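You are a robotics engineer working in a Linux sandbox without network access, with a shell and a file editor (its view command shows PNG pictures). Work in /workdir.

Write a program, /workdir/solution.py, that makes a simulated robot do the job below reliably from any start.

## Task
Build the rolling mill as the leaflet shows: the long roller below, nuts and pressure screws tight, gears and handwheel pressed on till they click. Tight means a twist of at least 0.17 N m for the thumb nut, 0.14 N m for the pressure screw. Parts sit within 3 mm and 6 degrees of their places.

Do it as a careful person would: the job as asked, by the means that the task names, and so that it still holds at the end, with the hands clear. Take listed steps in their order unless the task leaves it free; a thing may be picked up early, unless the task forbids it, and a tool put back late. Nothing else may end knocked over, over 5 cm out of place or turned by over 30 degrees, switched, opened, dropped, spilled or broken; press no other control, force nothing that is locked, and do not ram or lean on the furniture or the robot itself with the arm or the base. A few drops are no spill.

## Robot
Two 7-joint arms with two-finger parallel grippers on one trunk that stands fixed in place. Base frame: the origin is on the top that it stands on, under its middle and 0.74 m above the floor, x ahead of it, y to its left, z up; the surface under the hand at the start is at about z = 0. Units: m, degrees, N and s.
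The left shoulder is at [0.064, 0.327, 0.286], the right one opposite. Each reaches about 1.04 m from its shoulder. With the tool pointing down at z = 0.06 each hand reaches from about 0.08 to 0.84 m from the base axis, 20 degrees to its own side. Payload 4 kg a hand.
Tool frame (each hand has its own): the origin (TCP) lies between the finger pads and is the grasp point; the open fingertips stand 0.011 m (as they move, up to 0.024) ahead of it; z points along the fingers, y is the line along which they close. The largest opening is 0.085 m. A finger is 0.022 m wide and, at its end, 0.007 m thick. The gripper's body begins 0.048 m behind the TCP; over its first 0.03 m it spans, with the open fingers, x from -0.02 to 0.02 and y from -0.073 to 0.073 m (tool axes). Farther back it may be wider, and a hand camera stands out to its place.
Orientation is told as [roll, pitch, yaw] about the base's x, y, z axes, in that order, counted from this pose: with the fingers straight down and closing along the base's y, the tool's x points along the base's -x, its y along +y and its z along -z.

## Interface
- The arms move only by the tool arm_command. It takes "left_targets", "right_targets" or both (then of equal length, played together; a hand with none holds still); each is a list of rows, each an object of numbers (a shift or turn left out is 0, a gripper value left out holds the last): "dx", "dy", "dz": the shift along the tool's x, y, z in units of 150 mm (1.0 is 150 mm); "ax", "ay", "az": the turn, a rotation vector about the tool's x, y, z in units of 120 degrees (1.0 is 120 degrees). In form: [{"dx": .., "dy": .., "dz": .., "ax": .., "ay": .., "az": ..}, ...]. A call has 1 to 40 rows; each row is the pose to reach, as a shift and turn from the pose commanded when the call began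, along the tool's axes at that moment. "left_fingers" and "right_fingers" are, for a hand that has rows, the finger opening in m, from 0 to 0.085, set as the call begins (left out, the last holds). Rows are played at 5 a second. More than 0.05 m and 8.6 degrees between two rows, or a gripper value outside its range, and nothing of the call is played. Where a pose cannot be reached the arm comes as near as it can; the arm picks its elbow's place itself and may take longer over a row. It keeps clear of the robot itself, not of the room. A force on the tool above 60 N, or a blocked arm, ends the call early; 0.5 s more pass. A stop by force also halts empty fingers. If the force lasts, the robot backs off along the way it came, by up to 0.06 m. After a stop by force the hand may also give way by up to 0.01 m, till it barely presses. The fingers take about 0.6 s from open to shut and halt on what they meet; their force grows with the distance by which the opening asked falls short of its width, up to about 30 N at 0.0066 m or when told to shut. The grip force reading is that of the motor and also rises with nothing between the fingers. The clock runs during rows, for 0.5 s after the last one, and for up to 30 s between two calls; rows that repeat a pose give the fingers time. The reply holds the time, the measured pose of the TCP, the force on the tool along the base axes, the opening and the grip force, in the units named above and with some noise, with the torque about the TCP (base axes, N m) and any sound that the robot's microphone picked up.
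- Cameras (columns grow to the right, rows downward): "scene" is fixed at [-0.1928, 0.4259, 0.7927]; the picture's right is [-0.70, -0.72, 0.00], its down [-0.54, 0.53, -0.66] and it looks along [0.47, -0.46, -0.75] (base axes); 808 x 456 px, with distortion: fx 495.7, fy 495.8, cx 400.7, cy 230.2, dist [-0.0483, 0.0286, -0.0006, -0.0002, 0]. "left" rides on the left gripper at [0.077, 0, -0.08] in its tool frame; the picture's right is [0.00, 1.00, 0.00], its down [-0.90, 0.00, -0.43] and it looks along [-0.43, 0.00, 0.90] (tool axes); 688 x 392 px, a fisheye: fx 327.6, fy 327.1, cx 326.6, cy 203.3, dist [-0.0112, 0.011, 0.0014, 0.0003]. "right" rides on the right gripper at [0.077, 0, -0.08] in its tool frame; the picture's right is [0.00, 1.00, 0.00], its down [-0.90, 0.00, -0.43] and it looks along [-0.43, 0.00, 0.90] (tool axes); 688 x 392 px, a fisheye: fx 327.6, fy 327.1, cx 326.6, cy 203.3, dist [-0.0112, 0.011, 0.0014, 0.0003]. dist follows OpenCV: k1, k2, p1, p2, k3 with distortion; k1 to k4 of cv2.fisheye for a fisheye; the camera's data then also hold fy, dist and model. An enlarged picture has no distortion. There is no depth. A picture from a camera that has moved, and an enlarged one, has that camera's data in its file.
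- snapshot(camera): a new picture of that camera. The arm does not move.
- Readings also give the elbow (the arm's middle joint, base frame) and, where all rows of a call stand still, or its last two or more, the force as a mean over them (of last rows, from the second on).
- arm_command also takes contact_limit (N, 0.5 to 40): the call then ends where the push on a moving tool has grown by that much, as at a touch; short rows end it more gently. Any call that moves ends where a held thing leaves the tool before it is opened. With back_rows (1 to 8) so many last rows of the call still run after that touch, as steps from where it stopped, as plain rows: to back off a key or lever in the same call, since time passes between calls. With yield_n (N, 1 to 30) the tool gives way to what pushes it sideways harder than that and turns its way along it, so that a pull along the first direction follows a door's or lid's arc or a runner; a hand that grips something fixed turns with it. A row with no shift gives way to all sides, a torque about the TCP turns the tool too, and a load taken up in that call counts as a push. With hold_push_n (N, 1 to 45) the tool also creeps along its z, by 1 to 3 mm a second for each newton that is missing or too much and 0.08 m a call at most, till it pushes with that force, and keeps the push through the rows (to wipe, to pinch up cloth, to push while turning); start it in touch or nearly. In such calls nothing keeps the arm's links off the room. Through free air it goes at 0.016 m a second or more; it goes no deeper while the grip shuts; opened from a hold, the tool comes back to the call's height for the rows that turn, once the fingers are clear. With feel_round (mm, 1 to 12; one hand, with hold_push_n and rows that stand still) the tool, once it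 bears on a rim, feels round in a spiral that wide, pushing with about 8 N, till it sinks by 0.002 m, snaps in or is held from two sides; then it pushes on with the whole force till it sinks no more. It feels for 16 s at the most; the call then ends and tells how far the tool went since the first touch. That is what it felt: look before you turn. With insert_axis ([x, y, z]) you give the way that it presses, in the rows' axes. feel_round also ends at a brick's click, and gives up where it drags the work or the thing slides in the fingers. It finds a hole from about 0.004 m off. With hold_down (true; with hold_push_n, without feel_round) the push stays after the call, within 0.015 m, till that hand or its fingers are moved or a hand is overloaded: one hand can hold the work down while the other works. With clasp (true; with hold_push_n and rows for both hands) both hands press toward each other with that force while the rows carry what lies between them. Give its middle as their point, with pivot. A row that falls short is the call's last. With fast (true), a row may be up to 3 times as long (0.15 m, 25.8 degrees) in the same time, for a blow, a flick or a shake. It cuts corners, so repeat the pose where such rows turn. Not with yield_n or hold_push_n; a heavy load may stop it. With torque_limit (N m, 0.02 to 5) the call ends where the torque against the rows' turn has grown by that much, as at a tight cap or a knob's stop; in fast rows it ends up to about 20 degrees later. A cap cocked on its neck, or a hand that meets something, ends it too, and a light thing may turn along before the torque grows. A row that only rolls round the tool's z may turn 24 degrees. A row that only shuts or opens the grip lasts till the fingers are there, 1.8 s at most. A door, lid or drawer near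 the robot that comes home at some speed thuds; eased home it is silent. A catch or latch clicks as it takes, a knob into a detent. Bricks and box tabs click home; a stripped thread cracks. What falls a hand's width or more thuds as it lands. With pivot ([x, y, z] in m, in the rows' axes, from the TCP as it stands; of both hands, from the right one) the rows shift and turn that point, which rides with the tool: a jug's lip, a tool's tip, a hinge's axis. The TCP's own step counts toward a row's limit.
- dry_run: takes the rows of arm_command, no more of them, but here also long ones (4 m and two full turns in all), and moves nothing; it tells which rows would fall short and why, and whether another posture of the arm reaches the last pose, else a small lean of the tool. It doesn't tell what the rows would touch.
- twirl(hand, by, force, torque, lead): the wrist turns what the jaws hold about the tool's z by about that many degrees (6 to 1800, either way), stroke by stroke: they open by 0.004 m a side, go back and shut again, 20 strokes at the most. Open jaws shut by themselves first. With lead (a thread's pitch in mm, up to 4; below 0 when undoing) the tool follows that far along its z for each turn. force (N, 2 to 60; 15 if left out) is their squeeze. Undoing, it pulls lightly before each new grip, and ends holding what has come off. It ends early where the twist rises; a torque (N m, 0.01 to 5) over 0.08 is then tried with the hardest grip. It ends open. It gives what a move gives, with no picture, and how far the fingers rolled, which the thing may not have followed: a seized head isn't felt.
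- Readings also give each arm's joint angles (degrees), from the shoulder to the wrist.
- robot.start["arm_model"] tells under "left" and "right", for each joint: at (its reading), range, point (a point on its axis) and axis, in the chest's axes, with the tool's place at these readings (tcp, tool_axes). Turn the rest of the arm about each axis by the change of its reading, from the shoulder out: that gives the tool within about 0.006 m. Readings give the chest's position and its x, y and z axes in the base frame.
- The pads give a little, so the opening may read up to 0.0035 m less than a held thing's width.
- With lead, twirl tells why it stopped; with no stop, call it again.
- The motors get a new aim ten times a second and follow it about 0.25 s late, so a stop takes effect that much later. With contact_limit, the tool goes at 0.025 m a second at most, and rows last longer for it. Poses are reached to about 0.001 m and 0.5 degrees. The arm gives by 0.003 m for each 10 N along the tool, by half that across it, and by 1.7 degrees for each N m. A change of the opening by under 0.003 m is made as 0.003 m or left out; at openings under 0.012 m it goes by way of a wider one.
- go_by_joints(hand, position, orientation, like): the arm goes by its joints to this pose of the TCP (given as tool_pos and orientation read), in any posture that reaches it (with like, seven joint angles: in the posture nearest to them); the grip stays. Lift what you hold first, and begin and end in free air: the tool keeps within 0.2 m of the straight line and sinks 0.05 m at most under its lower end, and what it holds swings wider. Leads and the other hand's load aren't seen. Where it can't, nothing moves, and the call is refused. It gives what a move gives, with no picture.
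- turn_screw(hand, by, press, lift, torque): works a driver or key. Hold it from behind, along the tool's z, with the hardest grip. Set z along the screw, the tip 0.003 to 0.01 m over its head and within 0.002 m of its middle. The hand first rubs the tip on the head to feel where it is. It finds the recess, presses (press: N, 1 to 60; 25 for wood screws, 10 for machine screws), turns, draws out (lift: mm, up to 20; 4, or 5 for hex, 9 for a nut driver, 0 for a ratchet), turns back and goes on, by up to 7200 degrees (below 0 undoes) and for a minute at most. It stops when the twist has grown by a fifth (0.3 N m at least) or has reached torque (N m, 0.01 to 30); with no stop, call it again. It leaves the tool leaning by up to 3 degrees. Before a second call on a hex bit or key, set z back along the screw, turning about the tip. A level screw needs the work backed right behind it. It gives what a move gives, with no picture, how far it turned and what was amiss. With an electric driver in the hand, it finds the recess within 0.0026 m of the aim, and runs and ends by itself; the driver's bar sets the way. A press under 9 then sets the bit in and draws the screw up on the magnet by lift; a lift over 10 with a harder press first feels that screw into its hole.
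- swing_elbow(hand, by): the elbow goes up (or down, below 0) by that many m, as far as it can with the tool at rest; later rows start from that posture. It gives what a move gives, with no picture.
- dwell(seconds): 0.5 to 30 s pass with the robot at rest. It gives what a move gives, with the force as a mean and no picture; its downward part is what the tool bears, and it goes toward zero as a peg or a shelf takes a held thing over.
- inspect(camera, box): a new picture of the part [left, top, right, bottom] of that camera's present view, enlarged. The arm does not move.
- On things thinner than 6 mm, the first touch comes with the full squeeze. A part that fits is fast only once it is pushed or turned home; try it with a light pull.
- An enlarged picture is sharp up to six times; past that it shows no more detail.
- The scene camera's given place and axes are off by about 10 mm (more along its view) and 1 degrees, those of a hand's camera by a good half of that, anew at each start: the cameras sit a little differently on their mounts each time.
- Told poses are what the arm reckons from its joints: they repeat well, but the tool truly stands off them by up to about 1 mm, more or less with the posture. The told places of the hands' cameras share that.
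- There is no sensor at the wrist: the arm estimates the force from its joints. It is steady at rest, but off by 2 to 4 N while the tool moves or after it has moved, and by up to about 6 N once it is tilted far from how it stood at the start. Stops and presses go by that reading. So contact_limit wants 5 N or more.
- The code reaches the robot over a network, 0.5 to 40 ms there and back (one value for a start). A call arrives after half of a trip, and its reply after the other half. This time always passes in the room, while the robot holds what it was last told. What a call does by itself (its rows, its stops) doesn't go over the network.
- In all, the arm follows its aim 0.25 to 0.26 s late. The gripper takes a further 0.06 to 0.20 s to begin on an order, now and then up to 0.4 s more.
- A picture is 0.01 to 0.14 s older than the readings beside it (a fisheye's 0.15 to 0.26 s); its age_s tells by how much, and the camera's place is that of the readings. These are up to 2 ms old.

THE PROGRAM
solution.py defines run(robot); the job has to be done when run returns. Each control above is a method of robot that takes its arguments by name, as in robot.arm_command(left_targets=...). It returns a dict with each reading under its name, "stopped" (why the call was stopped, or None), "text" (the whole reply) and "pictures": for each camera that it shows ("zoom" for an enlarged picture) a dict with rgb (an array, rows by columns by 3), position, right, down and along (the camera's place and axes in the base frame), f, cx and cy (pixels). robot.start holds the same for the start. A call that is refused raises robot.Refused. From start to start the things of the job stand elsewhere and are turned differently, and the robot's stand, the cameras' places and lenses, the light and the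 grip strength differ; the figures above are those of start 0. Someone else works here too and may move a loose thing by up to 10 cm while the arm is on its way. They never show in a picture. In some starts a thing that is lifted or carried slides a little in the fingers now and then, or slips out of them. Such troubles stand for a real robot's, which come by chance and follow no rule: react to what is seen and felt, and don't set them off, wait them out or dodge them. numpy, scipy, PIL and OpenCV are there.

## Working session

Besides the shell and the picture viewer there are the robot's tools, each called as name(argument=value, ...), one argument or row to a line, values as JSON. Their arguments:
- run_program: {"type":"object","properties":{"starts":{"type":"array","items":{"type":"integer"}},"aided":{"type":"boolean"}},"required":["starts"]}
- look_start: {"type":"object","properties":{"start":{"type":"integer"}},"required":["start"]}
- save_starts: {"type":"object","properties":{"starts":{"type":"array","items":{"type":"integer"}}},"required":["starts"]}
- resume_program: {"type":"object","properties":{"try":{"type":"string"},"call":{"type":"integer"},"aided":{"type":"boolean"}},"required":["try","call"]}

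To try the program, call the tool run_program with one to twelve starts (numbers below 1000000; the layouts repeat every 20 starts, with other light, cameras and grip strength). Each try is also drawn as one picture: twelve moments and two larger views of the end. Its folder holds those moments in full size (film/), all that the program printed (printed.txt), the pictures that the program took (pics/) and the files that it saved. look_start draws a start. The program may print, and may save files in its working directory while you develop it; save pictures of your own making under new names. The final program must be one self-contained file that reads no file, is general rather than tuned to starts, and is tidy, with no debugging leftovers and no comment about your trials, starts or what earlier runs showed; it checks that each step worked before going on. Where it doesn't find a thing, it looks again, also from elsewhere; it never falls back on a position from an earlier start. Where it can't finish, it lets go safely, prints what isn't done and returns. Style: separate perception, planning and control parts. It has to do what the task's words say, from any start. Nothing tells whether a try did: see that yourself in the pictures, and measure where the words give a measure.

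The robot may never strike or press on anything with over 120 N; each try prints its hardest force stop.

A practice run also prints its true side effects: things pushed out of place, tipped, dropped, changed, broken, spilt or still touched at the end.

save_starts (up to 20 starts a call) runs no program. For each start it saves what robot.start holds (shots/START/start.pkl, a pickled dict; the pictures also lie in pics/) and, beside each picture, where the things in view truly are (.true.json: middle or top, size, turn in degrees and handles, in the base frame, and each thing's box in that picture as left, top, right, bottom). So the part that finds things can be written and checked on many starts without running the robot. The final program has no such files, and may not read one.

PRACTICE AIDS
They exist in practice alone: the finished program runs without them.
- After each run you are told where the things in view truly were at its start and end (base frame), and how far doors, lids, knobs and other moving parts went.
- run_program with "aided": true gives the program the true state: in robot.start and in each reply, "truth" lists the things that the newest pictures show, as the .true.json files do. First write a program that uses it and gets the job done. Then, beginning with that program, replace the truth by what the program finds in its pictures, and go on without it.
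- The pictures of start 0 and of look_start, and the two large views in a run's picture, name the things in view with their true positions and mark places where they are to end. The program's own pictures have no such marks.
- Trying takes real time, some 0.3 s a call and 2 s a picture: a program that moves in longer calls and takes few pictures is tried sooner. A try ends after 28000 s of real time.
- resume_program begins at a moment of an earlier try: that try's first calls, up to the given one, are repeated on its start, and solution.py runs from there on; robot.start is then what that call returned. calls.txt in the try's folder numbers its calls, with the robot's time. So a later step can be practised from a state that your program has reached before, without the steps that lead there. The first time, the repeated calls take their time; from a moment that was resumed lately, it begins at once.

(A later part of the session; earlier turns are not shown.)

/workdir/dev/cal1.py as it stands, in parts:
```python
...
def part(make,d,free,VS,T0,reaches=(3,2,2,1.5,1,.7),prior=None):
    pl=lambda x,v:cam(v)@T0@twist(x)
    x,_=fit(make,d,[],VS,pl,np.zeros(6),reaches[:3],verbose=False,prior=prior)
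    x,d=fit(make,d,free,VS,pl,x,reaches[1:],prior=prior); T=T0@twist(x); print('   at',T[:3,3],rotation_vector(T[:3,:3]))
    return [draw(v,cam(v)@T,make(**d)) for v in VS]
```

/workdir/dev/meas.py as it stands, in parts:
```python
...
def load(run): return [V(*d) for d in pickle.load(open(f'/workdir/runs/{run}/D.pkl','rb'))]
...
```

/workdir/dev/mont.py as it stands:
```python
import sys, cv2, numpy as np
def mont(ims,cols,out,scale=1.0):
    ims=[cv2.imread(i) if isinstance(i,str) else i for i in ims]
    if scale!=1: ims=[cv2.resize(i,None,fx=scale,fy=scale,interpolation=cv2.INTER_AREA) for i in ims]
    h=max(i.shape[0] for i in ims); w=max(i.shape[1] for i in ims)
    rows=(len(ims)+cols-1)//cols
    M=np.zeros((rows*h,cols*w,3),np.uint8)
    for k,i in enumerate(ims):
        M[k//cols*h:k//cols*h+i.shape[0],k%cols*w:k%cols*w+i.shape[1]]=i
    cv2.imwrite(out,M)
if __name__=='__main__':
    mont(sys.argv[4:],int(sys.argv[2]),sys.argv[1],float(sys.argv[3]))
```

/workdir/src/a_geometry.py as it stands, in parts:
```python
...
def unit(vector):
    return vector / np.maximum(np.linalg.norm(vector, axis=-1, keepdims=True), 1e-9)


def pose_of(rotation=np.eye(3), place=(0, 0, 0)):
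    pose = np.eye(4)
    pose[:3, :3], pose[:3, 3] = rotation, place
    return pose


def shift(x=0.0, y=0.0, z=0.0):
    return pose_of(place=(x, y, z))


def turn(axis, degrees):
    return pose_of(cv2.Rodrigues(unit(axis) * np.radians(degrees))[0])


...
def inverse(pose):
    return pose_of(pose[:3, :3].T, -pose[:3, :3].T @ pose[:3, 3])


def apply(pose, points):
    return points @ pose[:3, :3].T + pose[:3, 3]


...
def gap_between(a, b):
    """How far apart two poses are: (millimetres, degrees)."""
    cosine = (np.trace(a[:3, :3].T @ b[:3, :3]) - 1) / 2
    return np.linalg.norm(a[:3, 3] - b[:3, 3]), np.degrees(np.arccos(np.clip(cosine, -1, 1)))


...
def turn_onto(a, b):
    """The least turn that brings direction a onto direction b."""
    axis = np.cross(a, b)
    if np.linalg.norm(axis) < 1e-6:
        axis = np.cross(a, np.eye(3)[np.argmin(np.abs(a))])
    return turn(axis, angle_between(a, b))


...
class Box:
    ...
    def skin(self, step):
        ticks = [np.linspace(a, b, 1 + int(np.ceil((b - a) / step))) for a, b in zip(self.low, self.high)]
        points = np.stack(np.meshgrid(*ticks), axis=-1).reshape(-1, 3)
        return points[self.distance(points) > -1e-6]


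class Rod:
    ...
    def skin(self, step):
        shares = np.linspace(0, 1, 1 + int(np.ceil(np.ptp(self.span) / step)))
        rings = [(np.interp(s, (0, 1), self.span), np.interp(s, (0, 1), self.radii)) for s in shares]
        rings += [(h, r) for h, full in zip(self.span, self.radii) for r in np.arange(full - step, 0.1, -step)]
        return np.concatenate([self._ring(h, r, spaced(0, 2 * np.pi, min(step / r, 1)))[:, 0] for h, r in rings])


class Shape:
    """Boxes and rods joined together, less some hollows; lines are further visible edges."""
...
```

```bash
cd /workdir; for i in 4 5 6 7 8 9 10; do echo "## m$i"; cat dev/m$i.py | cut -c1-260; done | head -120
```

```text
## m4
from cal1 import *
def block(h,w,b,fi,l,r,gz,tall=False):
    s=[Box((-b,b),(-w,w),(-h,h))]+[Box((-l,l),(k*fi,k*w),(-h,h)) for k in(-1,1)]
    ks=(-1,1) if tall else (1,)
    g=np.sqrt(r*r-gz*gz)
    return Shape(s,[Rod((-w-.001,w+.001),r,at=(0,k*(h+gz)),axis=1) for k in ks],[((a*g,-w,k*h),(a*g,w,k*h)) for a in(-1,1) for k in ks],step=1.2)
d=dict(h=7,w=11.5,b=13,fi=8.5,l=17,r=7,gz=0.5)
ims=part(block,d,list(d),views('block'),shift(232-325,-33+97.6,19)@turn(Z,51+90))
d['h']=15.5
ims+=part(lambda **k:block(**k,tall=True),d,list(d),views('tall'),shift(122-325,23+97.6,15.5))
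def nut(r,t,m,br,hr): return Shape([Rod((m,t),r),Rod((0,m),br)],[Rod((0,t+.001),hr)],step=1.2)
d=dict(r=12.5,t=15,m=5,br=6,hr=3)
ims+=part(nut,d,['r','t','m','hr'],views('nut'),shift(232-325,-177+97.6,12),prior=np.r_[.01,.01,1e4,1,1,1])
def screw(kr,k0,sr,s0,tr,t0): return Shape([Rod((k0,28),kr),Rod((s0,k0),sr),Rod((t0,s0),tr),Rod((t0-2,t0),2,tr)],step=1.2)
d=dict(kr=15,k0=16,sr=6,s0=-12,tr=3.7,t0=-26)
v=views('screw')[3]
best=None
for az in range(0,360,10):
    T0=shift(128-325,107+97.6,10.5)@turn(Z,az)@turn(Y,75); sc=0
    for v in views('screw'):
        P,D=raw(screw(**d),inverse(cam(v)@T0)[:3,3]); sc+=match(v,cam(v)@T0,P,D,1.5)[2].mean()
    if best is None or sc>best[0]: best=(sc,T0)
ims+=part(screw,d,list(d),views('screw'),best[1])
mont([ims[i] for i in (0,3,4,5,6,10,11,12,15,17)],5,'/tmp/a.png',0.55)
## m5
from cal1 import *
LAY=turn(X,90)   # part z -> -y
def roller(r,b,j,j0,j1,s,s1): return Shape([Rod((-b,b),r),Rod((j0,-b),j),Rod((b,j1),j),Rod((j1,s1),s)],step=2)
ims=[]
d=dict(r=15,b=30,j=6.5,j0=-52,j1=57,s=5,s1=84)
ims+=part(roller,d,list(d),views('long'),shift(55,205.6+16,27)@LAY,(4,3,3,2,1.5,1,.7))[:2]
d['s1']=68
ims+=part(roller,d,list(d),views('short')[:3],shift(75,-206.4+8,27)@LAY,(4,3,3,2,1.5,1,.7))[:2]
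def bridge(l,py,pt,w,h,bh,br,hr,sx,tr,wz):
    return Shape([Box((-w,w),(-py+pt,py-pt),(wz,h))]+[Box((-l,l),(k*(py-pt),k*(py+pt)),(0,h)) for k in(-1,1)]+[Rod((h,bh),br,at=(0,k*py)) for k in(-1,1)],
     [Rod((-.001,h+.001),hr,at=(a*sx,k*py)) for a in(-1,1) for k in(-1,1)]+[Rod((-.001,bh+.001),tr,at=(0,k*py)) for k in(-1,1)],step=1.5)
d=dict(l=33,py=42,pt=10,w=15,h=10,bh=13,br=9,hr=3.5,sx=23,tr=5,wz=2)
ims+=part(bridge,d,list(d),views('bridge')[:3],shift(-2,-200.4,20))
def gear(r,h,hr): return Shape([Rod((-h,h),r)],[Rod((-h-.001,h+.001),hr)],step=1)
d=dict(r=15.5,h=5.5,hr=5)
ims+=part(gear,d,list(d),views('gears')[:3],shift(-80,-176.4,27)@LAY)[:1]
ims+=part(gear,d,list(d),views('gears')[:3],shift(-80,-231.4,27)@LAY)[1:2]
def wheel(r,h,ri,hh,hr,br,h0): return Shape([Rod((-h,h),r),Rod((h0,hh),br)],[Rod((h0-.001,hh+.001),hr)],step=2)
d=dict(r=37.5,h=6,ri=28,hh=7,hr=5,br=11,h0=-7)
ims+=part(wheel,d,list(d),views('wheel')[:3],shift(-80,-292.4,49.5)@LAY)
mont(ims,4,'/tmp/a.png',0.6)
## m6
from cal1 import *
G=views('grip')
def tool(r):
    return pose_of(Rotation.from_euler('xyz',r['right_orientation'],degrees=True).as_matrix()@np.diag([-1,1,-1.]),np.array(r['right_tool_pos'])*1e3)
BR=shift(325,-97.6,12)@twist(xr[:6])@shift(0,0,-11.2)
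def rect(v,axis,off,lim=(-90,90),zl=(30,-110),k=4):
    T=cam(v)@inverse(BR)@tool(v.r)
    a,z=np.meshgrid(np.arange(lim[0],lim[1],1/k),np.arange(zl[0],zl[1],-1/k))
    P=np.zeros(a.shape+(3,)); P[...,axis]=a; P[...,1-axis]=off; P[...,2]=z
    u=v.proj(apply(T,P)).astype(np.float32); im=cv2.remap(v.rgb[:,:,::-1],u[...,0],u[...,1],cv2.INTER_LINEAR)
    im=(255*(im/255.)**0.55).astype(np.uint8); o=im.copy()
    for g in range(lim[0],lim[1],10):
        cv2.line(o,(int((g-lim[0])*k),0),(int((g-lim[0])*k),2000),(0,0,255),1)
        if g%20==0: cv2.putText(im,str(g),(int((g-lim[0])*k)-8,12),0,.4,(0,0,0)); cv2.putText(o,str(g),(int((g-lim[0])*k)-8,12),0,.4,(0,0,0))
    for g in range(zl[0],zl[1],-10):
        cv2.line(o,(0,int((zl[0]-g)*k)),(2000,int((zl[0]-g)*k)),(0,0,255),1)
        for q in (im,o): cv2.putText(q,str(g),(0,int((zl[0]-g)*k)+4),0,.4,(0,0,0))
    return cv2.addWeighted(im,.65,o,.35,0)
print([v.r['right_opening'] for v in G])
mont([rect(G[0],1,8,(-80,10),k=5),rect(G[2],1,8,(-80,10),k=5),rect(G[4],1,8,(-80,10),k=5),rect(G[6],1,8,(-80,10),k=5)],4,'/tmp/a.png')
mont([rect(G[12],0,-20,(-60,110),k=4),rect(G[13],0,0,(-70,110),(30,-260),k=2),rect(G[5],1,60,(-70,70),(30,-260),k=2)],3,'/tmp/b.png')
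## m7
from cal1 import *
ims=[]
def box(a,b,h,ai,bi): return Shape([Box((-a,a),(-b,b),(0,h))],[Box((-ai,ai),(-bi,bi),(0,h+.001))],step=1)
PR=np.r_[.01,.01,1e4,1e3,1e3,1]
d=dict(a=17,b=10,h=6,ai=14,bi=6)
ims+=part(box,d,list(d),views('gears')[:3],shift(-80,-176,12.7),prior=PR)[:2]
d=dict(a=33,b=11,h=12,ai=29,bi=7)
ims+=part(box,d,list(d),views('wheel')[:3],shift(-80,-292,12.7),prior=PR)[:2]
def cups(y,r,h,hr): return Shape([Rod((0,h),r,at=(0,k*y)) for k in(-1,1)],[Rod((0,h+.001),hr,at=(0,k*y)) for k in(-1,1)],step=1.5)
d=dict(y=30,r=12,h=18,hr=5)
ims+=part(cups,d,list(d),views('cups'),shift(-108,0,12),(5,4,3,2,1.5,1),prior=PR)[:2]
def pin(r,h): return Shape([Rod((0,h),r)],step=1)
ims+=part(pin,dict(r=2.6,h=12),['r','h'],views('block'),shift(-108,85,12),(4,4,3,2,1.5,1),prior=PR)[:1]
def cr(x,y,a,b,h): return Shape([Box((i*x-a,i*x+a),(k*y-b,k*y+b),(0,h)) for i in(-1,1) for k in(-1,1)],step=.7)
d=dict(x=18,y=21,a=2.5,b=2.5,h=9)
ims+=part(cr,d,list(d),views('short')[:3],shift(75,-200.5,12.7),(3,3,3,2,1.5,1),prior=PR)[1:2]
mont(ims,4,'/tmp/a.png',0.5)
# top view from the scene picture of start 1
import json
st=pickle.load(open('../shots/1/start.pkl','rb'))['pictures']['scene']
## m8
from cal1 import *
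G=load('008_start1')
def rect(v,z,xl=(-340,260),yl=(-400,400),k=1.4):
    T=cam(v)
    y,x=np.meshgrid(np.arange(yl[1],yl[0],-1/k),np.arange(xl[1],xl[0],-1/k))
    P=np.stack([x,y,0*x+z],-1); Pc=apply(T,P)
    u=v.proj(Pc).astype(np.float32); u[Pc[...,2]<0]=-1; im=cv2.remap(v.rgb[:,:,::-1],u[...,0],u[...,1],cv2.INTER_LINEAR)
    return im
def grid(im,xl=(-340,260),yl=(-400,400),k=1.4):
    o=im.copy()
    for g in range(-400,400,50):
        cv2.line(o,(int((yl[1]-g)*k),0),(int((yl[1]-g)*k),2000),(0,0,255),1); cv2.line(o,(0,int((xl[1]-g)*k)),(2000,int((xl[1]-g)*k)),(0,0,255),1)
        for q in (im,o): cv2.putText(q,str(g),(int((yl[1]-g)*k),12),0,.4,(0,255,255)); cv2.putText(q,str(g),(0,int((xl[1]-g)*k)),0,.4,(0,255,255))
    return cv2.addWeighted(im,.65,o,.35,0)
a,b=rect(G[1],12),rect(G[3],12); a[:,560:]=b[:,560:]
cv2.imwrite('/tmp/a.png',grid(a))
mont([G[i].rgb[:,:,::-1] for i in (4,6,8,10)],4,'/tmp/b.png',0.65)
## m9
from cal1 import *
G=load('008_start1')
def ray(v,u): T=inverse(cam(v)); return T[:3,3],T[:3,:3]@np.r_[(np.array(u)-v.c)/v.f,1]
for u in [(1127,167),(1300,446)]:
    o,d=ray(G[8],((u[0]-894)/.65,u[1]/.65)); print(o+d*(236-o[1])/d[1])
def sray(s,u):
    p=pickle.load(open(f'../shots/{s}/start.pkl','rb'))['pictures']['scene']
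    n=cv2.undistortPoints(np.array([[u]],float),np.array([[p['f'],0,p['cx']],[0,p['fy'],p['cy']],[0,0,1]]),p['dist'])[0,0]
    return p['position']*1e3,unit(n[0]*p['right']+n[1]*p['down']+p['along'])
def tri(rs):
    A=sum(np.eye(3)-np.outer(d,d) for o,d in rs); b=sum((np.eye(3)-np.outer(d,d))@o for o,d in rs); return np.linalg.solve(A,b)
```

```bash
cd /workdir; sed -n 1,20p dev/m2.py | cut -c1-300; python dev/mont.py /tmp/a.png 3 0.7 runs/008_start1/pics/006_zoom.png runs/008_start1/pics/011_zoom.png runs/008_start1/pics/016_zoom.png; python - <<'E'
import json,numpy as np
for s in range(20):
    import glob
    f=glob.glob(f'shots/{s}/**/*scene*.true.json',recursive=True)
    T=json.load(open(f[0]))['things']
    if s==0: print(T[0])
E
```

```text
from meas import *
from scipy.optimize import least_squares
VR=[v for v in load('005_start1') if v.name=='frame']; VL=[v for v in load('007_start1') if v.name=='frame']
def place(x,v):
    m=x[6:12] if v.side=='right' else x[12:18]
    return inverse(v.told@twist(m))@shift(325,-97.6,12)@twist(x[:6])
def frame(fx,fy,fh,bx,by,bh,py,pt,pi,po,ph,sh,sx,sr,l1,l2):
    s=[Box((-fx,fx),(-fy,fy),(0,fh)),Box((-bx,bx),(-by,by),(0,bh))]
    for b in(-1,1):
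        s.append(Box((-pi,pi),(b*(py-pt),b*(py+pt)),(bh,sh)))
        for a in (-1,1):
            s.append(Box((a*pi,a*po),(b*(py-pt),b*(py+pt)),(bh,ph)))
            s.append(Rod((ph,(l1 if a*b<0 else l2)),sr,at=(a*sx,b*py)))
    return Shape(s,step=2.5)
x,d=pickle.load(open('m1.pkl','rb')); d.update(fx=61.5,fy=62.5,fh=8)
pr=np.r_[.01,.01,1000,1,1,.01,np.full(12,.05)]
x,d=fit(frame,d,list(d),VR,place,x,[2,1.5,1,1,0.7],prior=pr)
sh=frame(**d); C=np.array([0,0,50.])
U=[v.proj(apply(place(x,v),C))+coarse(v,place(x,v),sh,18) for v in VL]
m=least_squares(lambda m:np.r_[np.concatenate([v.proj(apply(place(np.r_[x[:12],m],v),C))-u for v,u in zip(VL,U)]),m*np.r_[.3,.3,.3,3,3,3]],np.zeros(6),loss='soft_l1',f_scale=3).x
{'name': 'short bearing block', 'centre': [0.128, 0.174, 0.007], 'size': [0.023, 0.034, 0.014], 'yaw': -6.0, 'tilt': 0, 'foot_top_z': [0.0, 0.014], 'box': [370, 338, 393, 361]}
```

View /tmp/a.png

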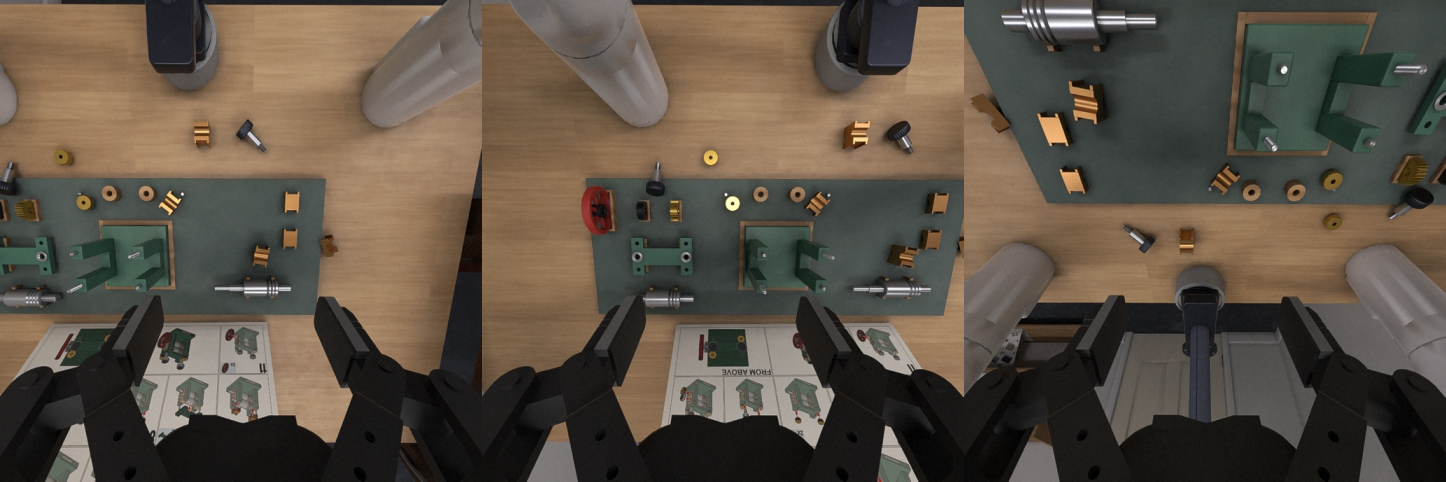

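```bash
cd /workdir; python - <<'E'
import json,glob
for s in range(20):
    things={}
    for f in glob.glob(f'shots/{s}/**/*.true.json',recursive=True):
        for t in json.load(open(f))['things']: things[(t['name'],tuple(t['centre']))]=t
    fr=[t for t in things.values() if t['name']=='top bridge']
    out=[]
    for t in things.values():
        if t['name'].split()[-1] in('block','nut','screw'):
            c=[int(round(x*1000)) for x in t['centre']]
            out.append(f"{t['name'][:2]}{c[0]},{c[1]},{c[2]}"+(f"/{t.get('tilt')}" if t.get('tilt') not in (0,75) else ''))
    print(s,[(int(round(t['centre'][0]*1000))+2,int(round(t['centre'][1]*1000))+200) for t in fr],' '.join(sorted(out)))
E
python - <<'E'
import pickle
s=pickle.load(open('/workdir/shots/0/start.pkl','rb'))
print({k:(v if k!='rgb' else v.shape) for k,v in s['pictures']['left'].items()})
print(s['arm_model']['left'])
print(s['text'][:600])
E
```

```text
0 [(325, -48)] pr121,-241,11 pr198,21,21/104 sh128,174,7 sh230,222,19/180 sh292,222,19/180 sh312,274,19 ta231,79,27 ta353,54,27 th165,-100,8 th242,147,20
1 [(325, -98)] pr128,107,10 pr190,-304,20/66 sh230,172,19/180 sh232,-33,19 sh292,172,19/180 sh306,246,13/43 ta122,23,15 ta320,121,27 th157,-214,8 th232,-177,20
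2 [(325, -48)] pr115,-196,11 pr151,-117,11 sh177,260,13/49 sh191,89,19 sh230,222,19/180 sh292,222,19/180 ta217,-47,27 ta295,99,27 th177,-170,9/20 th182,0,12/70
3 [(325, 2)] pr140,-163,11 pr153,7,10 sh222,166,19 sh230,272,19/180 sh292,272,19/180 sh295,110,19 ta161,192,15 ta282,161,27 th123,-145,8 th176,91,8
4 [(325, 52)] pr142,-84,11 pr156,186,10 sh230,322,19/180 sh231,-32,19 sh280,194,19 sh292,322,19/180 ta157,283,11/90 ta388,148,27 th146,-158,8 th220,-87,20
5 [(325, -98)] pr148,-346,11 pr195,-116,20/102 sh117,42,7 sh230,172,19/180 sh292,172,19/180 sh372,223,19 ta231,6,27 ta428,206,27 th166,-256,8 th169,-59,8
6 [(325, 2)] pr141,-232,11 pr158,44,11 sh195,95,19 sh230,272,19/180 sh292,272,19/180 sh298,328,19 ta219,-92,27 ta267,97,27 th119,181,8 th163,-57,8
7 [(325, 2)] pr154,-95,11 pr161,-248,11 sh224,158,19 sh230,272,19/180 sh270,97,19 sh292,272,19/180 ta164,239,15 ta179,323,22/29 th138,-191,8 th242,27,20
8 [(325, -98)] pr150,128,11 pr257,-190,23 sh198,38,19 sh230,172,19/180 sh291,228,19 sh292,172,19/180 ta200,-37,27 ta368,225,27 th129,27,8 th155,-328,8
9 [(275, -48)] pr122,-199,17/59 pr165,24,23 sh126,96,14/21 sh180,222,19/180 sh242,222,19/180 sh295,291,15/27 ta234,51,27 ta71,80,15 th110,-241,8 th196,-151,20
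10 [(275, 2)] pr102,233,11 pr170,51,23 sh101,155,7 sh180,272,19/180 sh242,272,19/180 sh260,170,19 ta179,159,27 ta393,256,22/29 th107,-212,8 th108,-55,8
11 [(325, 2)] pr134,-142,10 pr257,-97,23 sh164,134,7 sh230,272,19/180 sh292,272,19/180 sh301,231,19 ta230,174,27 ta430,268,27 th153,-234,8 th168,225,8
12 [(325, 52)] pr173,-101,11 pr246,-40,23 sh230,322,19/180 sh255,154,19 sh292,322,19/180 sh336,321,19 ta167,213,15 ta332,266,27 th174,32,12/90 th177,139,8
13 [(325, -48)] pr132,210,11 pr191,-269,19/99 sh167,-207,7 sh230,222,19/180 sh278,52,19 sh292,222,19/180 ta159,-80,11/90 ta311,-142,27 th154,90,8 th242,-97,20
14 [(275, 102)] pr102,-95,11 pr102,160,11 sh100,234,7 sh180,372,19/180 sh242,372,19/180 sh314,411,19 ta168,251,27 ta277,8,27 th143,-22,20 th200,10,20
15 [(325, 2)] pr127,-62,11 pr168,249,10 sh230,142,19 sh230,272,19/180 sh271,91,19 sh292,272,19/180 ta151,127,15 ta323,131,27 th134,-137,8 th174,69,8
16 [(325, 2)] pr150,7,10 pr162,-178,11 sh196,160,19 sh230,272,19/180 sh292,142,19 sh292,272,19/180 ta211,214,27 ta357,109,27 th169,-43,8 th245,-97,20
17 [(325, -98)] pr169,-121,15/91 pr172,-30,16/91 sh182,34,16/30 sh230,172,19/180 sh292,172,19/180 sh306,-7,19 ta146,114,15 ta429,124,27 th124,64,8 th143,-208,8
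18 [(325, 2)] pr124,-165,11 pr144,134,11 sh167,63,7 sh230,272,19/180 sh292,272,19/180 sh387,94,19 ta165,14,15 ta428,272,27 th161,184,8 th243,2,20
19 [(325, 2)] pr169,-118,11 pr237,13,23 sh177,235,7 sh230,272,19/180 sh292,272,19/180 sh332,111,19 ta238,179,27 ta328,183,27 th155,-53,8 th237,69,20
{'position': array([0.3088, 0.2514, 0.456 ]), 'right': array([-1.1e-03,  1.0e+00,  6.0e-04]), 'down': array([9.028e-01, 7.000e-04, 4.301e-01]), 'along': array([ 0.4301,  0.001 , -0.9028]), 'f': 327.6, 'cx': 326.6, 'cy': 203.3, 'fy': 327.1, 'dist': array([-0.0112,  0.011 ,  0.0014,  0.0003]), 'model': 'fisheye', 'age_s': 0.212, 'rgb': (392, 688, 3)}
{'at': [124.4, -29.23, 75.56, 92.64, 28.35, 94.62, 131.66], 'range': [[-175.0, 175.0], [-126.0, 126.0], [-175.0, 175.0], [2.0, 145.0], [-175.0, 175.0], [-117.0, 117.0], [-175.0, 175.0]], 'point': [[0.06, 0.33, -0.1283], [0.0644, 0.327, 0.0], [0.1277, 0.4081, 0.1836], [0.1814, 0.4893, 0.3703], [0.3152, 0.3306, 0.3902], [0.3852, 0.2516, 0.3989], [0.3853, 0.2515, 0.2314]], 'axis': [[0.0, 0.0, -1.0], [0.8251, -0.565, 0.0], [0.2759, 0.4028, 0.8727], [0.6832, 0.5565, -0.4728], [0.6627, -0.7445, 0.0814], [0.7469, 0.6649, 0.0005], [0.001, -0.0003, -1.0]], 'slides': [False, False, False, False, False, False, False], 'tcp': [0.3854, 0.2514, 0.0894], 'tool_axes': [[-1.0, -0.0004, -0.001], [-0.0004, 1.0, -0.0003], [0.001, -0.0003, -1.0]]}
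time_s: 0.0
left_tool_pos: [0.3855, 0.2511, 0.3752]
left_orientation: [0.0, -0.1, 0.0]
left_ft_force: [0.0, 0.0, 0.0]
left_torque: [0.0, 0.0, 0.0]
left_opening: 0.0851
left_finger_force: 0.0
left_joint angles: [124.4, -29.2, 75.6, 92.6, 28.4, 94.6, 131.7]
left_elbow: [0.1819, 0.4889, 0.6559]
right_tool_pos: [0.4507, -0.093, 0.2979]
right_orientation: [0.1, 0.3, -0.3]
right_ft_force: [0.0, 0.0, 0.0]
right_torque: [0.0, 0.0, 0.0]
right_opening: 0.0851
right_finger_force: 0.1
right_joint angles: [11.0, 24.1, -30.5, 81.1, 11.9, 78.2, 138.0]
right_elbow: [0.2269, -0.3041, 0.6713]
chest position: [-
```

```bash
cd /workdir; cat > src/b_models.py <<'E'


@dataclass(eq=False)
class Body:
    """A shape somewhere on the bench; kind tells which part of the mill it is, if any."""
    shape: Shape
    pose: np.ndarray
    kind: "Kind" = None

    @property
    def place(self):
        return self.pose[:3, 3]

    def distance(self, points):
        return self.shape.distance(apply(inverse(self.pose), points))

    def hides(self, points, eye):
        back = inverse(self.pose)
        return self.shape.hides(apply(back, points), apply(back, eye))

    def at(self, pose):
        return Body(self.shape, pose, self.kind)


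def clearance(points, bodies, enough):
    """The least distance of the points from the bodies, or enough if that is less."""
    least = enough
    middle = (points.min(axis=0) + points.max(axis=0)) / 2
    spread = np.linalg.norm(np.ptp(points, axis=0)) / 2
    for body in bodies:
        if np.linalg.norm(body.place - middle) > spread + body.shape.radius + least:
            continue
        local = apply(inverse(body.pose), points)
        near = np.all((local > body.shape.low - max(least, 0)) & (local < body.shape.high + max(least, 0)), axis=1)
        if near.any():
            least = min(least, body.shape.distance(local[near]).min())
    return least


# ======================================================================================
# Models: the shapes of the kit and of the gripper, and what the leaflet asks for
# ======================================================================================
# The bench's axes have their origin on the table under the middle of the mill's frame;
# x points towards the leaflet and the shafts point along -y.

BOTH = (-1, 1)
BOARD_TOP = 12.0
HOUSING_Y = 41.72
STUD_X = 23.05
SILL_TOP = 45.55
POST_TOP = 109.4
STUD_TOP = 131.8
SHORT_HALF, TALL_HALF = 6.93, 15.25
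LOWER_AXIS = SILL_TOP + 2 * SHORT_HALF
UPPER_AXIS = LOWER_AXIS + 2 * TALL_HALF
BRIDGE_THICKNESS, BOSS_TOP = 10.14, 13.28
JOURNAL_END, SHORT_END, LONG_END = 54.2, 66.8, 82.8
GEAR_HALF, HUB_HALF = 5.5, 7.0
ALONG_SHAFT = turn(X, 90)
UPSIDE_DOWN = turn(Y, 180)


def centred(x, y, zs):
    return Box((-x, x), (-y, y), zs)


def frame_shape():
    solids = [centred(63.15, 64.1, (BOARD_TOP, 15)), centred(53.75, 54.36, (BOARD_TOP, 26))]
    for side in BOTH:
        ys = side * HOUSING_Y + np.array([-7.62, 7.62])
        solids.append(Box((-13.58, 13.58), ys, (26, SILL_TOP)))
        for end in BOTH:
            top = STUD_TOP - 1.5 if end * side < 0 else 116
            solids += [Box((end * 13.58, end * 32.25), ys, (26, POST_TOP)),
                       Rod((POST_TOP, top), 3, at=(end * STUD_X, side * HOUSING_Y))]
    return Shape(solids, step=2.5)


def block_shape(half, grooved_faces):
    flanges = [Box((-16.8, 16.8), (side * 8.47, side * 11.4), (-half, half)) for side in BOTH]
    grooves = [Rod((-11.41, 11.41), 7.15, at=(0, face * (half + 0.1)), axis=1) for face in grooved_faces]
    lips = [((end * 7.15, -11.4, face * half), (end * 7.15, 11.4, face * half))
            for end in BOTH for face in grooved_faces]
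    return Shape([centred(13, 11.4, (-half, half))] + flanges, grooves, lips, step=1.2)


def roller_shape(shaft_end):
    return Shape([Rod((-29.3, 29.3), 15), Rod((-53.2, -29.3), 6.93), Rod((29.3, JOURNAL_END), 6.93),
                  Rod((JOURNAL_END, shaft_end), 4.9)], step=2)


def bridge_shape():
    solids, hollows = [centred(14.76, HOUSING_Y - 9.84, (0, BRIDGE_THICKNESS))], []
    for y in (-HOUSING_Y, HOUSING_Y):
        solids += [Box((-32.7, 32.7), (y - 9.84, y + 9.84), (0, BRIDGE_THICKNESS)),
                   Rod((BRIDGE_THICKNESS, BOSS_TOP), 9, at=(0, y))]
        hollows += [Rod((-0.01, BOSS_TOP + 0.01), 5.25, at=(0, y))]
        hollows += [Rod((-0.01, BRIDGE_THICKNESS + 0.01), 3.47, at=(end * STUD_X, y)) for end in BOTH]
    return Shape(solids, hollows)


def nut_shape():
    return Shape([Rod((0, 5), 6), Rod((5, 14), 12.5), Rod((14, 15), 12.5, 11.5)],
                 [Rod((-0.01, 15.01), 3.2)], step=1.2)


def screw_shape():
    return Shape([Rod((15.1, 28), 14.7), Rod((-10.8, 15.1), 7), Rod((-26, -10.8), 3.93),
                  Rod((-28, -26), 2, 3.93)], step=1.2)


def gear_shape():
    return Shape([Rod((-GEAR_HALF, GEAR_HALF), 15.3)], [Rod((-5.51, 5.51), 5.2)], step=1.2)


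def wheel_shape():
    dishes = [Rod((face * 2, face * 6.01)[::face], 28) for face in BOTH]
    rim = [Rod((-6, -4.4), 35.9, 37.5), Rod((-4.4, 4.4), 37.5), Rod((4.4, 6), 37.5, 35.9)]
    return Shape(rim, dishes + [Rod((-6.01, 6.01), 6.25)], step=2)


def fingertip(opening):
    """How far ahead of the tool's origin the fingers end."""
    return np.sqrt(57.15 ** 2 - (opening / 2 - 5.5) ** 2) - 32.8


@lru_cache(maxsize=None)
def gripper_parts(opening):
    """The fingers, the knuckles and the rest of the hand, in the tool's axes."""
    half, tip = opening / 2, fingertip(opening)
    fingers, knuckles = [], [centred(12, 42, (-100, -48))]
    for side in BOTH:
        fingers += [Box((-11, 11), (side * half, side * (half + 7)), (tip - 37.5, tip)),
                    Box((-6.5, 6.5), (side * (half + 7), side * (half + 13.5)), (tip - 45, tip - 6.5))]
        knuckles += [Box((-13.5, 13.5), (side * (half + 1), side * (half + 20)), (tip - 58, tip - 37.5)),
                     Box((-13.5, 13.5), (side * (half + 1), side * (half + 32)), (tip - 58, tip - 44)),
                     Box((-19.5, 19.5), (side * 8, side * max(65, half + 32)), (-100, tip - 58))]
    rest = [Rod((-310, -100), 40), Box((-56, -30), (-16, 16), (-121, -83)),
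            Box((62, 100), (-16, 16), (-117, -82)), Box((30, 83), (-16, 16), (-133, -105)),
            Box((35, 83), (-46, 46), (-172, -133))]
    return Shape(fingers), Shape(knuckles), Shape(rest)


@lru_cache(maxsize=None)
def gripper_skins(opening):
    return [part.skin(step) for part, step in zip(gripper_parts(opening), (2.8, 5, 11))]


@dataclass(frozen=True, eq=False)
class Pinch:
    """A family of grips: the jaws close along across, on both sides of the middle."""
    across: np.ndarray
    width: float
    bites: tuple
    middle: tuple = (0, 0, 0)
    sidesteps: tuple = (0,)
    cost: float = 0.0


@dataclass(frozen=True, eq=False)
class Kind:
    """A sort of part. Its flips and, if round, all turns about z leave it looking the same."""
    name: str
    colour: str
    shape: Shape
    pinches: tuple
    rests: tuple
    flips: tuple = ()
    is_round: bool = False

    @cached_property
    def symmetries(self):
        spins = [turn(Z, angle) for angle in range(0, 360, 15 if self.is_round else 360)]
        return np.array([flip @ spin for flip in (np.eye(4), *self.flips) for spin in spins])

    def at(self, pose):
        return Body(self.shape, pose, self)

    def nearest_alike(self, pose, model):
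        """Of the poses that look the same as the given one, that which is nearest to the model."""
        poses = [pose @ flip for flip in (np.eye(4), *self.flips)]
        if self.is_round:
            poses = [pose_of((turn_onto(model[:3, 2], p[:3, 2]) @ model)[:3, :3], p[:3, 3]) for p in poses]
        return min(poses, key=lambda p: gap_between(p, model)[1])


HALF_TURN = turn(Z, 180)
ALL_FACES = (Z, X, Y, -Z)
ROLLER_PINCHES = (Pinch(Y, 30, (12, 8)),)
GEAR_PINCHES = (Pinch(Y, 30, (7, 5, 3), sidesteps=(-6, -4, -2, 0, 2, 4, 6)),)
SHORT_BLOCK = Kind("short bearing block", "bronze", block_shape(SHORT_HALF, (1,)),
                   (Pinch(Y, 22.8, (5, 2.5, 0, -3.5)), Pinch(X, 33.6, (5, 0, -3), cost=3),
                    Pinch(Z, 13.9, (8, 3), cost=3)), ALL_FACES, (HALF_TURN,))
TALL_BLOCK = Kind("tall bearing block", "bronze", block_shape(TALL_HALF, BOTH),
                  (Pinch(Y, 22.8, (6, -2.5, -5)), Pinch(X, 33.6, (6, 2, -2), cost=3),
                   Pinch(Z, 30.5, (6, 2, -2), cost=3)), (Z, X, Y), (HALF_TURN, turn(X, 180), UPSIDE_DOWN))
LONG_ROLLER = Kind("long roller", "steel", roller_shape(LONG_END), ROLLER_PINCHES, (X,), is_round=True)
SHORT_ROLLER = Kind("short roller", "steel", roller_shape(SHORT_END), ROLLER_PINCHES, (X,), is_round=True)
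BRIDGE = Kind("top bridge", "green", bridge_shape(), (Pinch(X, 29.5, (5, 3.5), (0, 0, 5)),),
              (Z, -Z, X), (HALF_TURN,))
NUT = Kind("thumb nut", "brass", nut_shape(), (Pinch(Y, 25, (4, 2), (0, 0, 10)),), (Z, X, -Z), is_round=True)
SCREW = Kind("pressure screw", "black", screw_shape(), (Pinch(Y, 30, (7, 4), (0, 0, 21.5)),),
             (unit(np.array([0.966, 0, 0.259])), -Z), is_round=True)
BRASS_GEAR = Kind("brass gear", "brass", gear_shape(), GEAR_PINCHES, (Z,), (UPSIDE_DOWN,), True)
BLACK_GEAR = Kind("black gear", "black", gear_shape(), GEAR_PINCHES, (Z,), (UPSIDE_DOWN,), True)
WHEEL = Kind("handwheel", "red", wheel_shape(), (Pinch(Y, 75, (10, 5, 2)),), (Z,), (UPSIDE_DOWN,), True)

FRAME = Body(frame_shape(), np.eye(4))
BOARD = Body(Shape([Box((-135, 113), (-328, 329), (0, BOARD_TOP))], step=6), np.eye(4))
TABLE = Body(Shape([Box((-420, 400), (-570, 600), (-40, 0))]), np.eye(4))
CUPS = [Body(Shape([Rod((0, 17.8), 12)], [Rod((0, 17.81), 4.4)]), shift(-108.3, y, BOARD_TOP))
        for y in (27.7, -33.1)]


def kit_fixtures():
    """What is fixed to the board besides the frame: cups, pins, cradles, bars and holders."""
    cradle = Shape([Box((end * 15.5, end * 19.3), (side * 19.1, side * 24.7), (0, 15.7))
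                    for end in BOTH for side in BOTH])
    pin = Shape([Rod((0, 8), 2.3)])
    bars = Shape([Box((-28, 28), (side * 32, side * 38), (0, 8)) for side in BOTH])
    gear_holder = Shape([centred(16.4, 9.9, (0, 7.5))], [centred(14.1, 6.3, (0, 7.51))])
    wheel_holder = Shape([centred(33, 11.5, (0, 13.3))], [centred(29, 7.6, (0, 13.31))])
    layout = [(cradle, 55, 220), (cradle, 75, -200.4), (pin, -108, 84.6), (pin, -108, -90), (bars, -2, -200.3),
              (gear_holder, -80, -176), (gear_holder, -80, -231), (wheel_holder, -80, -292)]
    return CUPS + [Body(shape, shift(x, y, BOARD_TOP)) for shape, x, y in layout]


def room_bodies():
    """The space that is left to the leaflet behind the board and to the wall on the right."""
    leaflet = Body(Shape([Box((0, 200), (-290, 290), (0, 370))]), shift(122, 0, 0) @ turn(Y, 26))
    wall = Body(Shape([Box((-600, 600), (-700, -580), (0, 1200))]), np.eye(4))
    return [leaflet, wall]


TRUNK = Shape([Rod((0, 70), 52), Box((-80, 75), (-32, 32), (70, 115)), Rod((115, 1000), 25)]
              + [Rod((0, 340), 52, at=(60, side * 330)) for side in BOTH])
E
cat > dev/build.py <<'E'
"""build.py [extra files]: concatenates src (and extras) to solution.py"""
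import sys,glob
parts=[open(f).read() for f in sorted(glob.glob('/workdir/src/*.py'))]+[open(f).read() for f in sys.argv[1:]]
open('/workdir/solution.py','w').write(''.join(parts))
E
python dev/build.py; python -c "
import time;t=time.time()
from solution import *
print(time.time()-t,[len(s) for s in gripper_skins(30)],len(WHEEL.shape.creases),len(NUT.shape.creases))"
```

```text
0.2614881992340088 [1228, 2168, 893] 814 291
```

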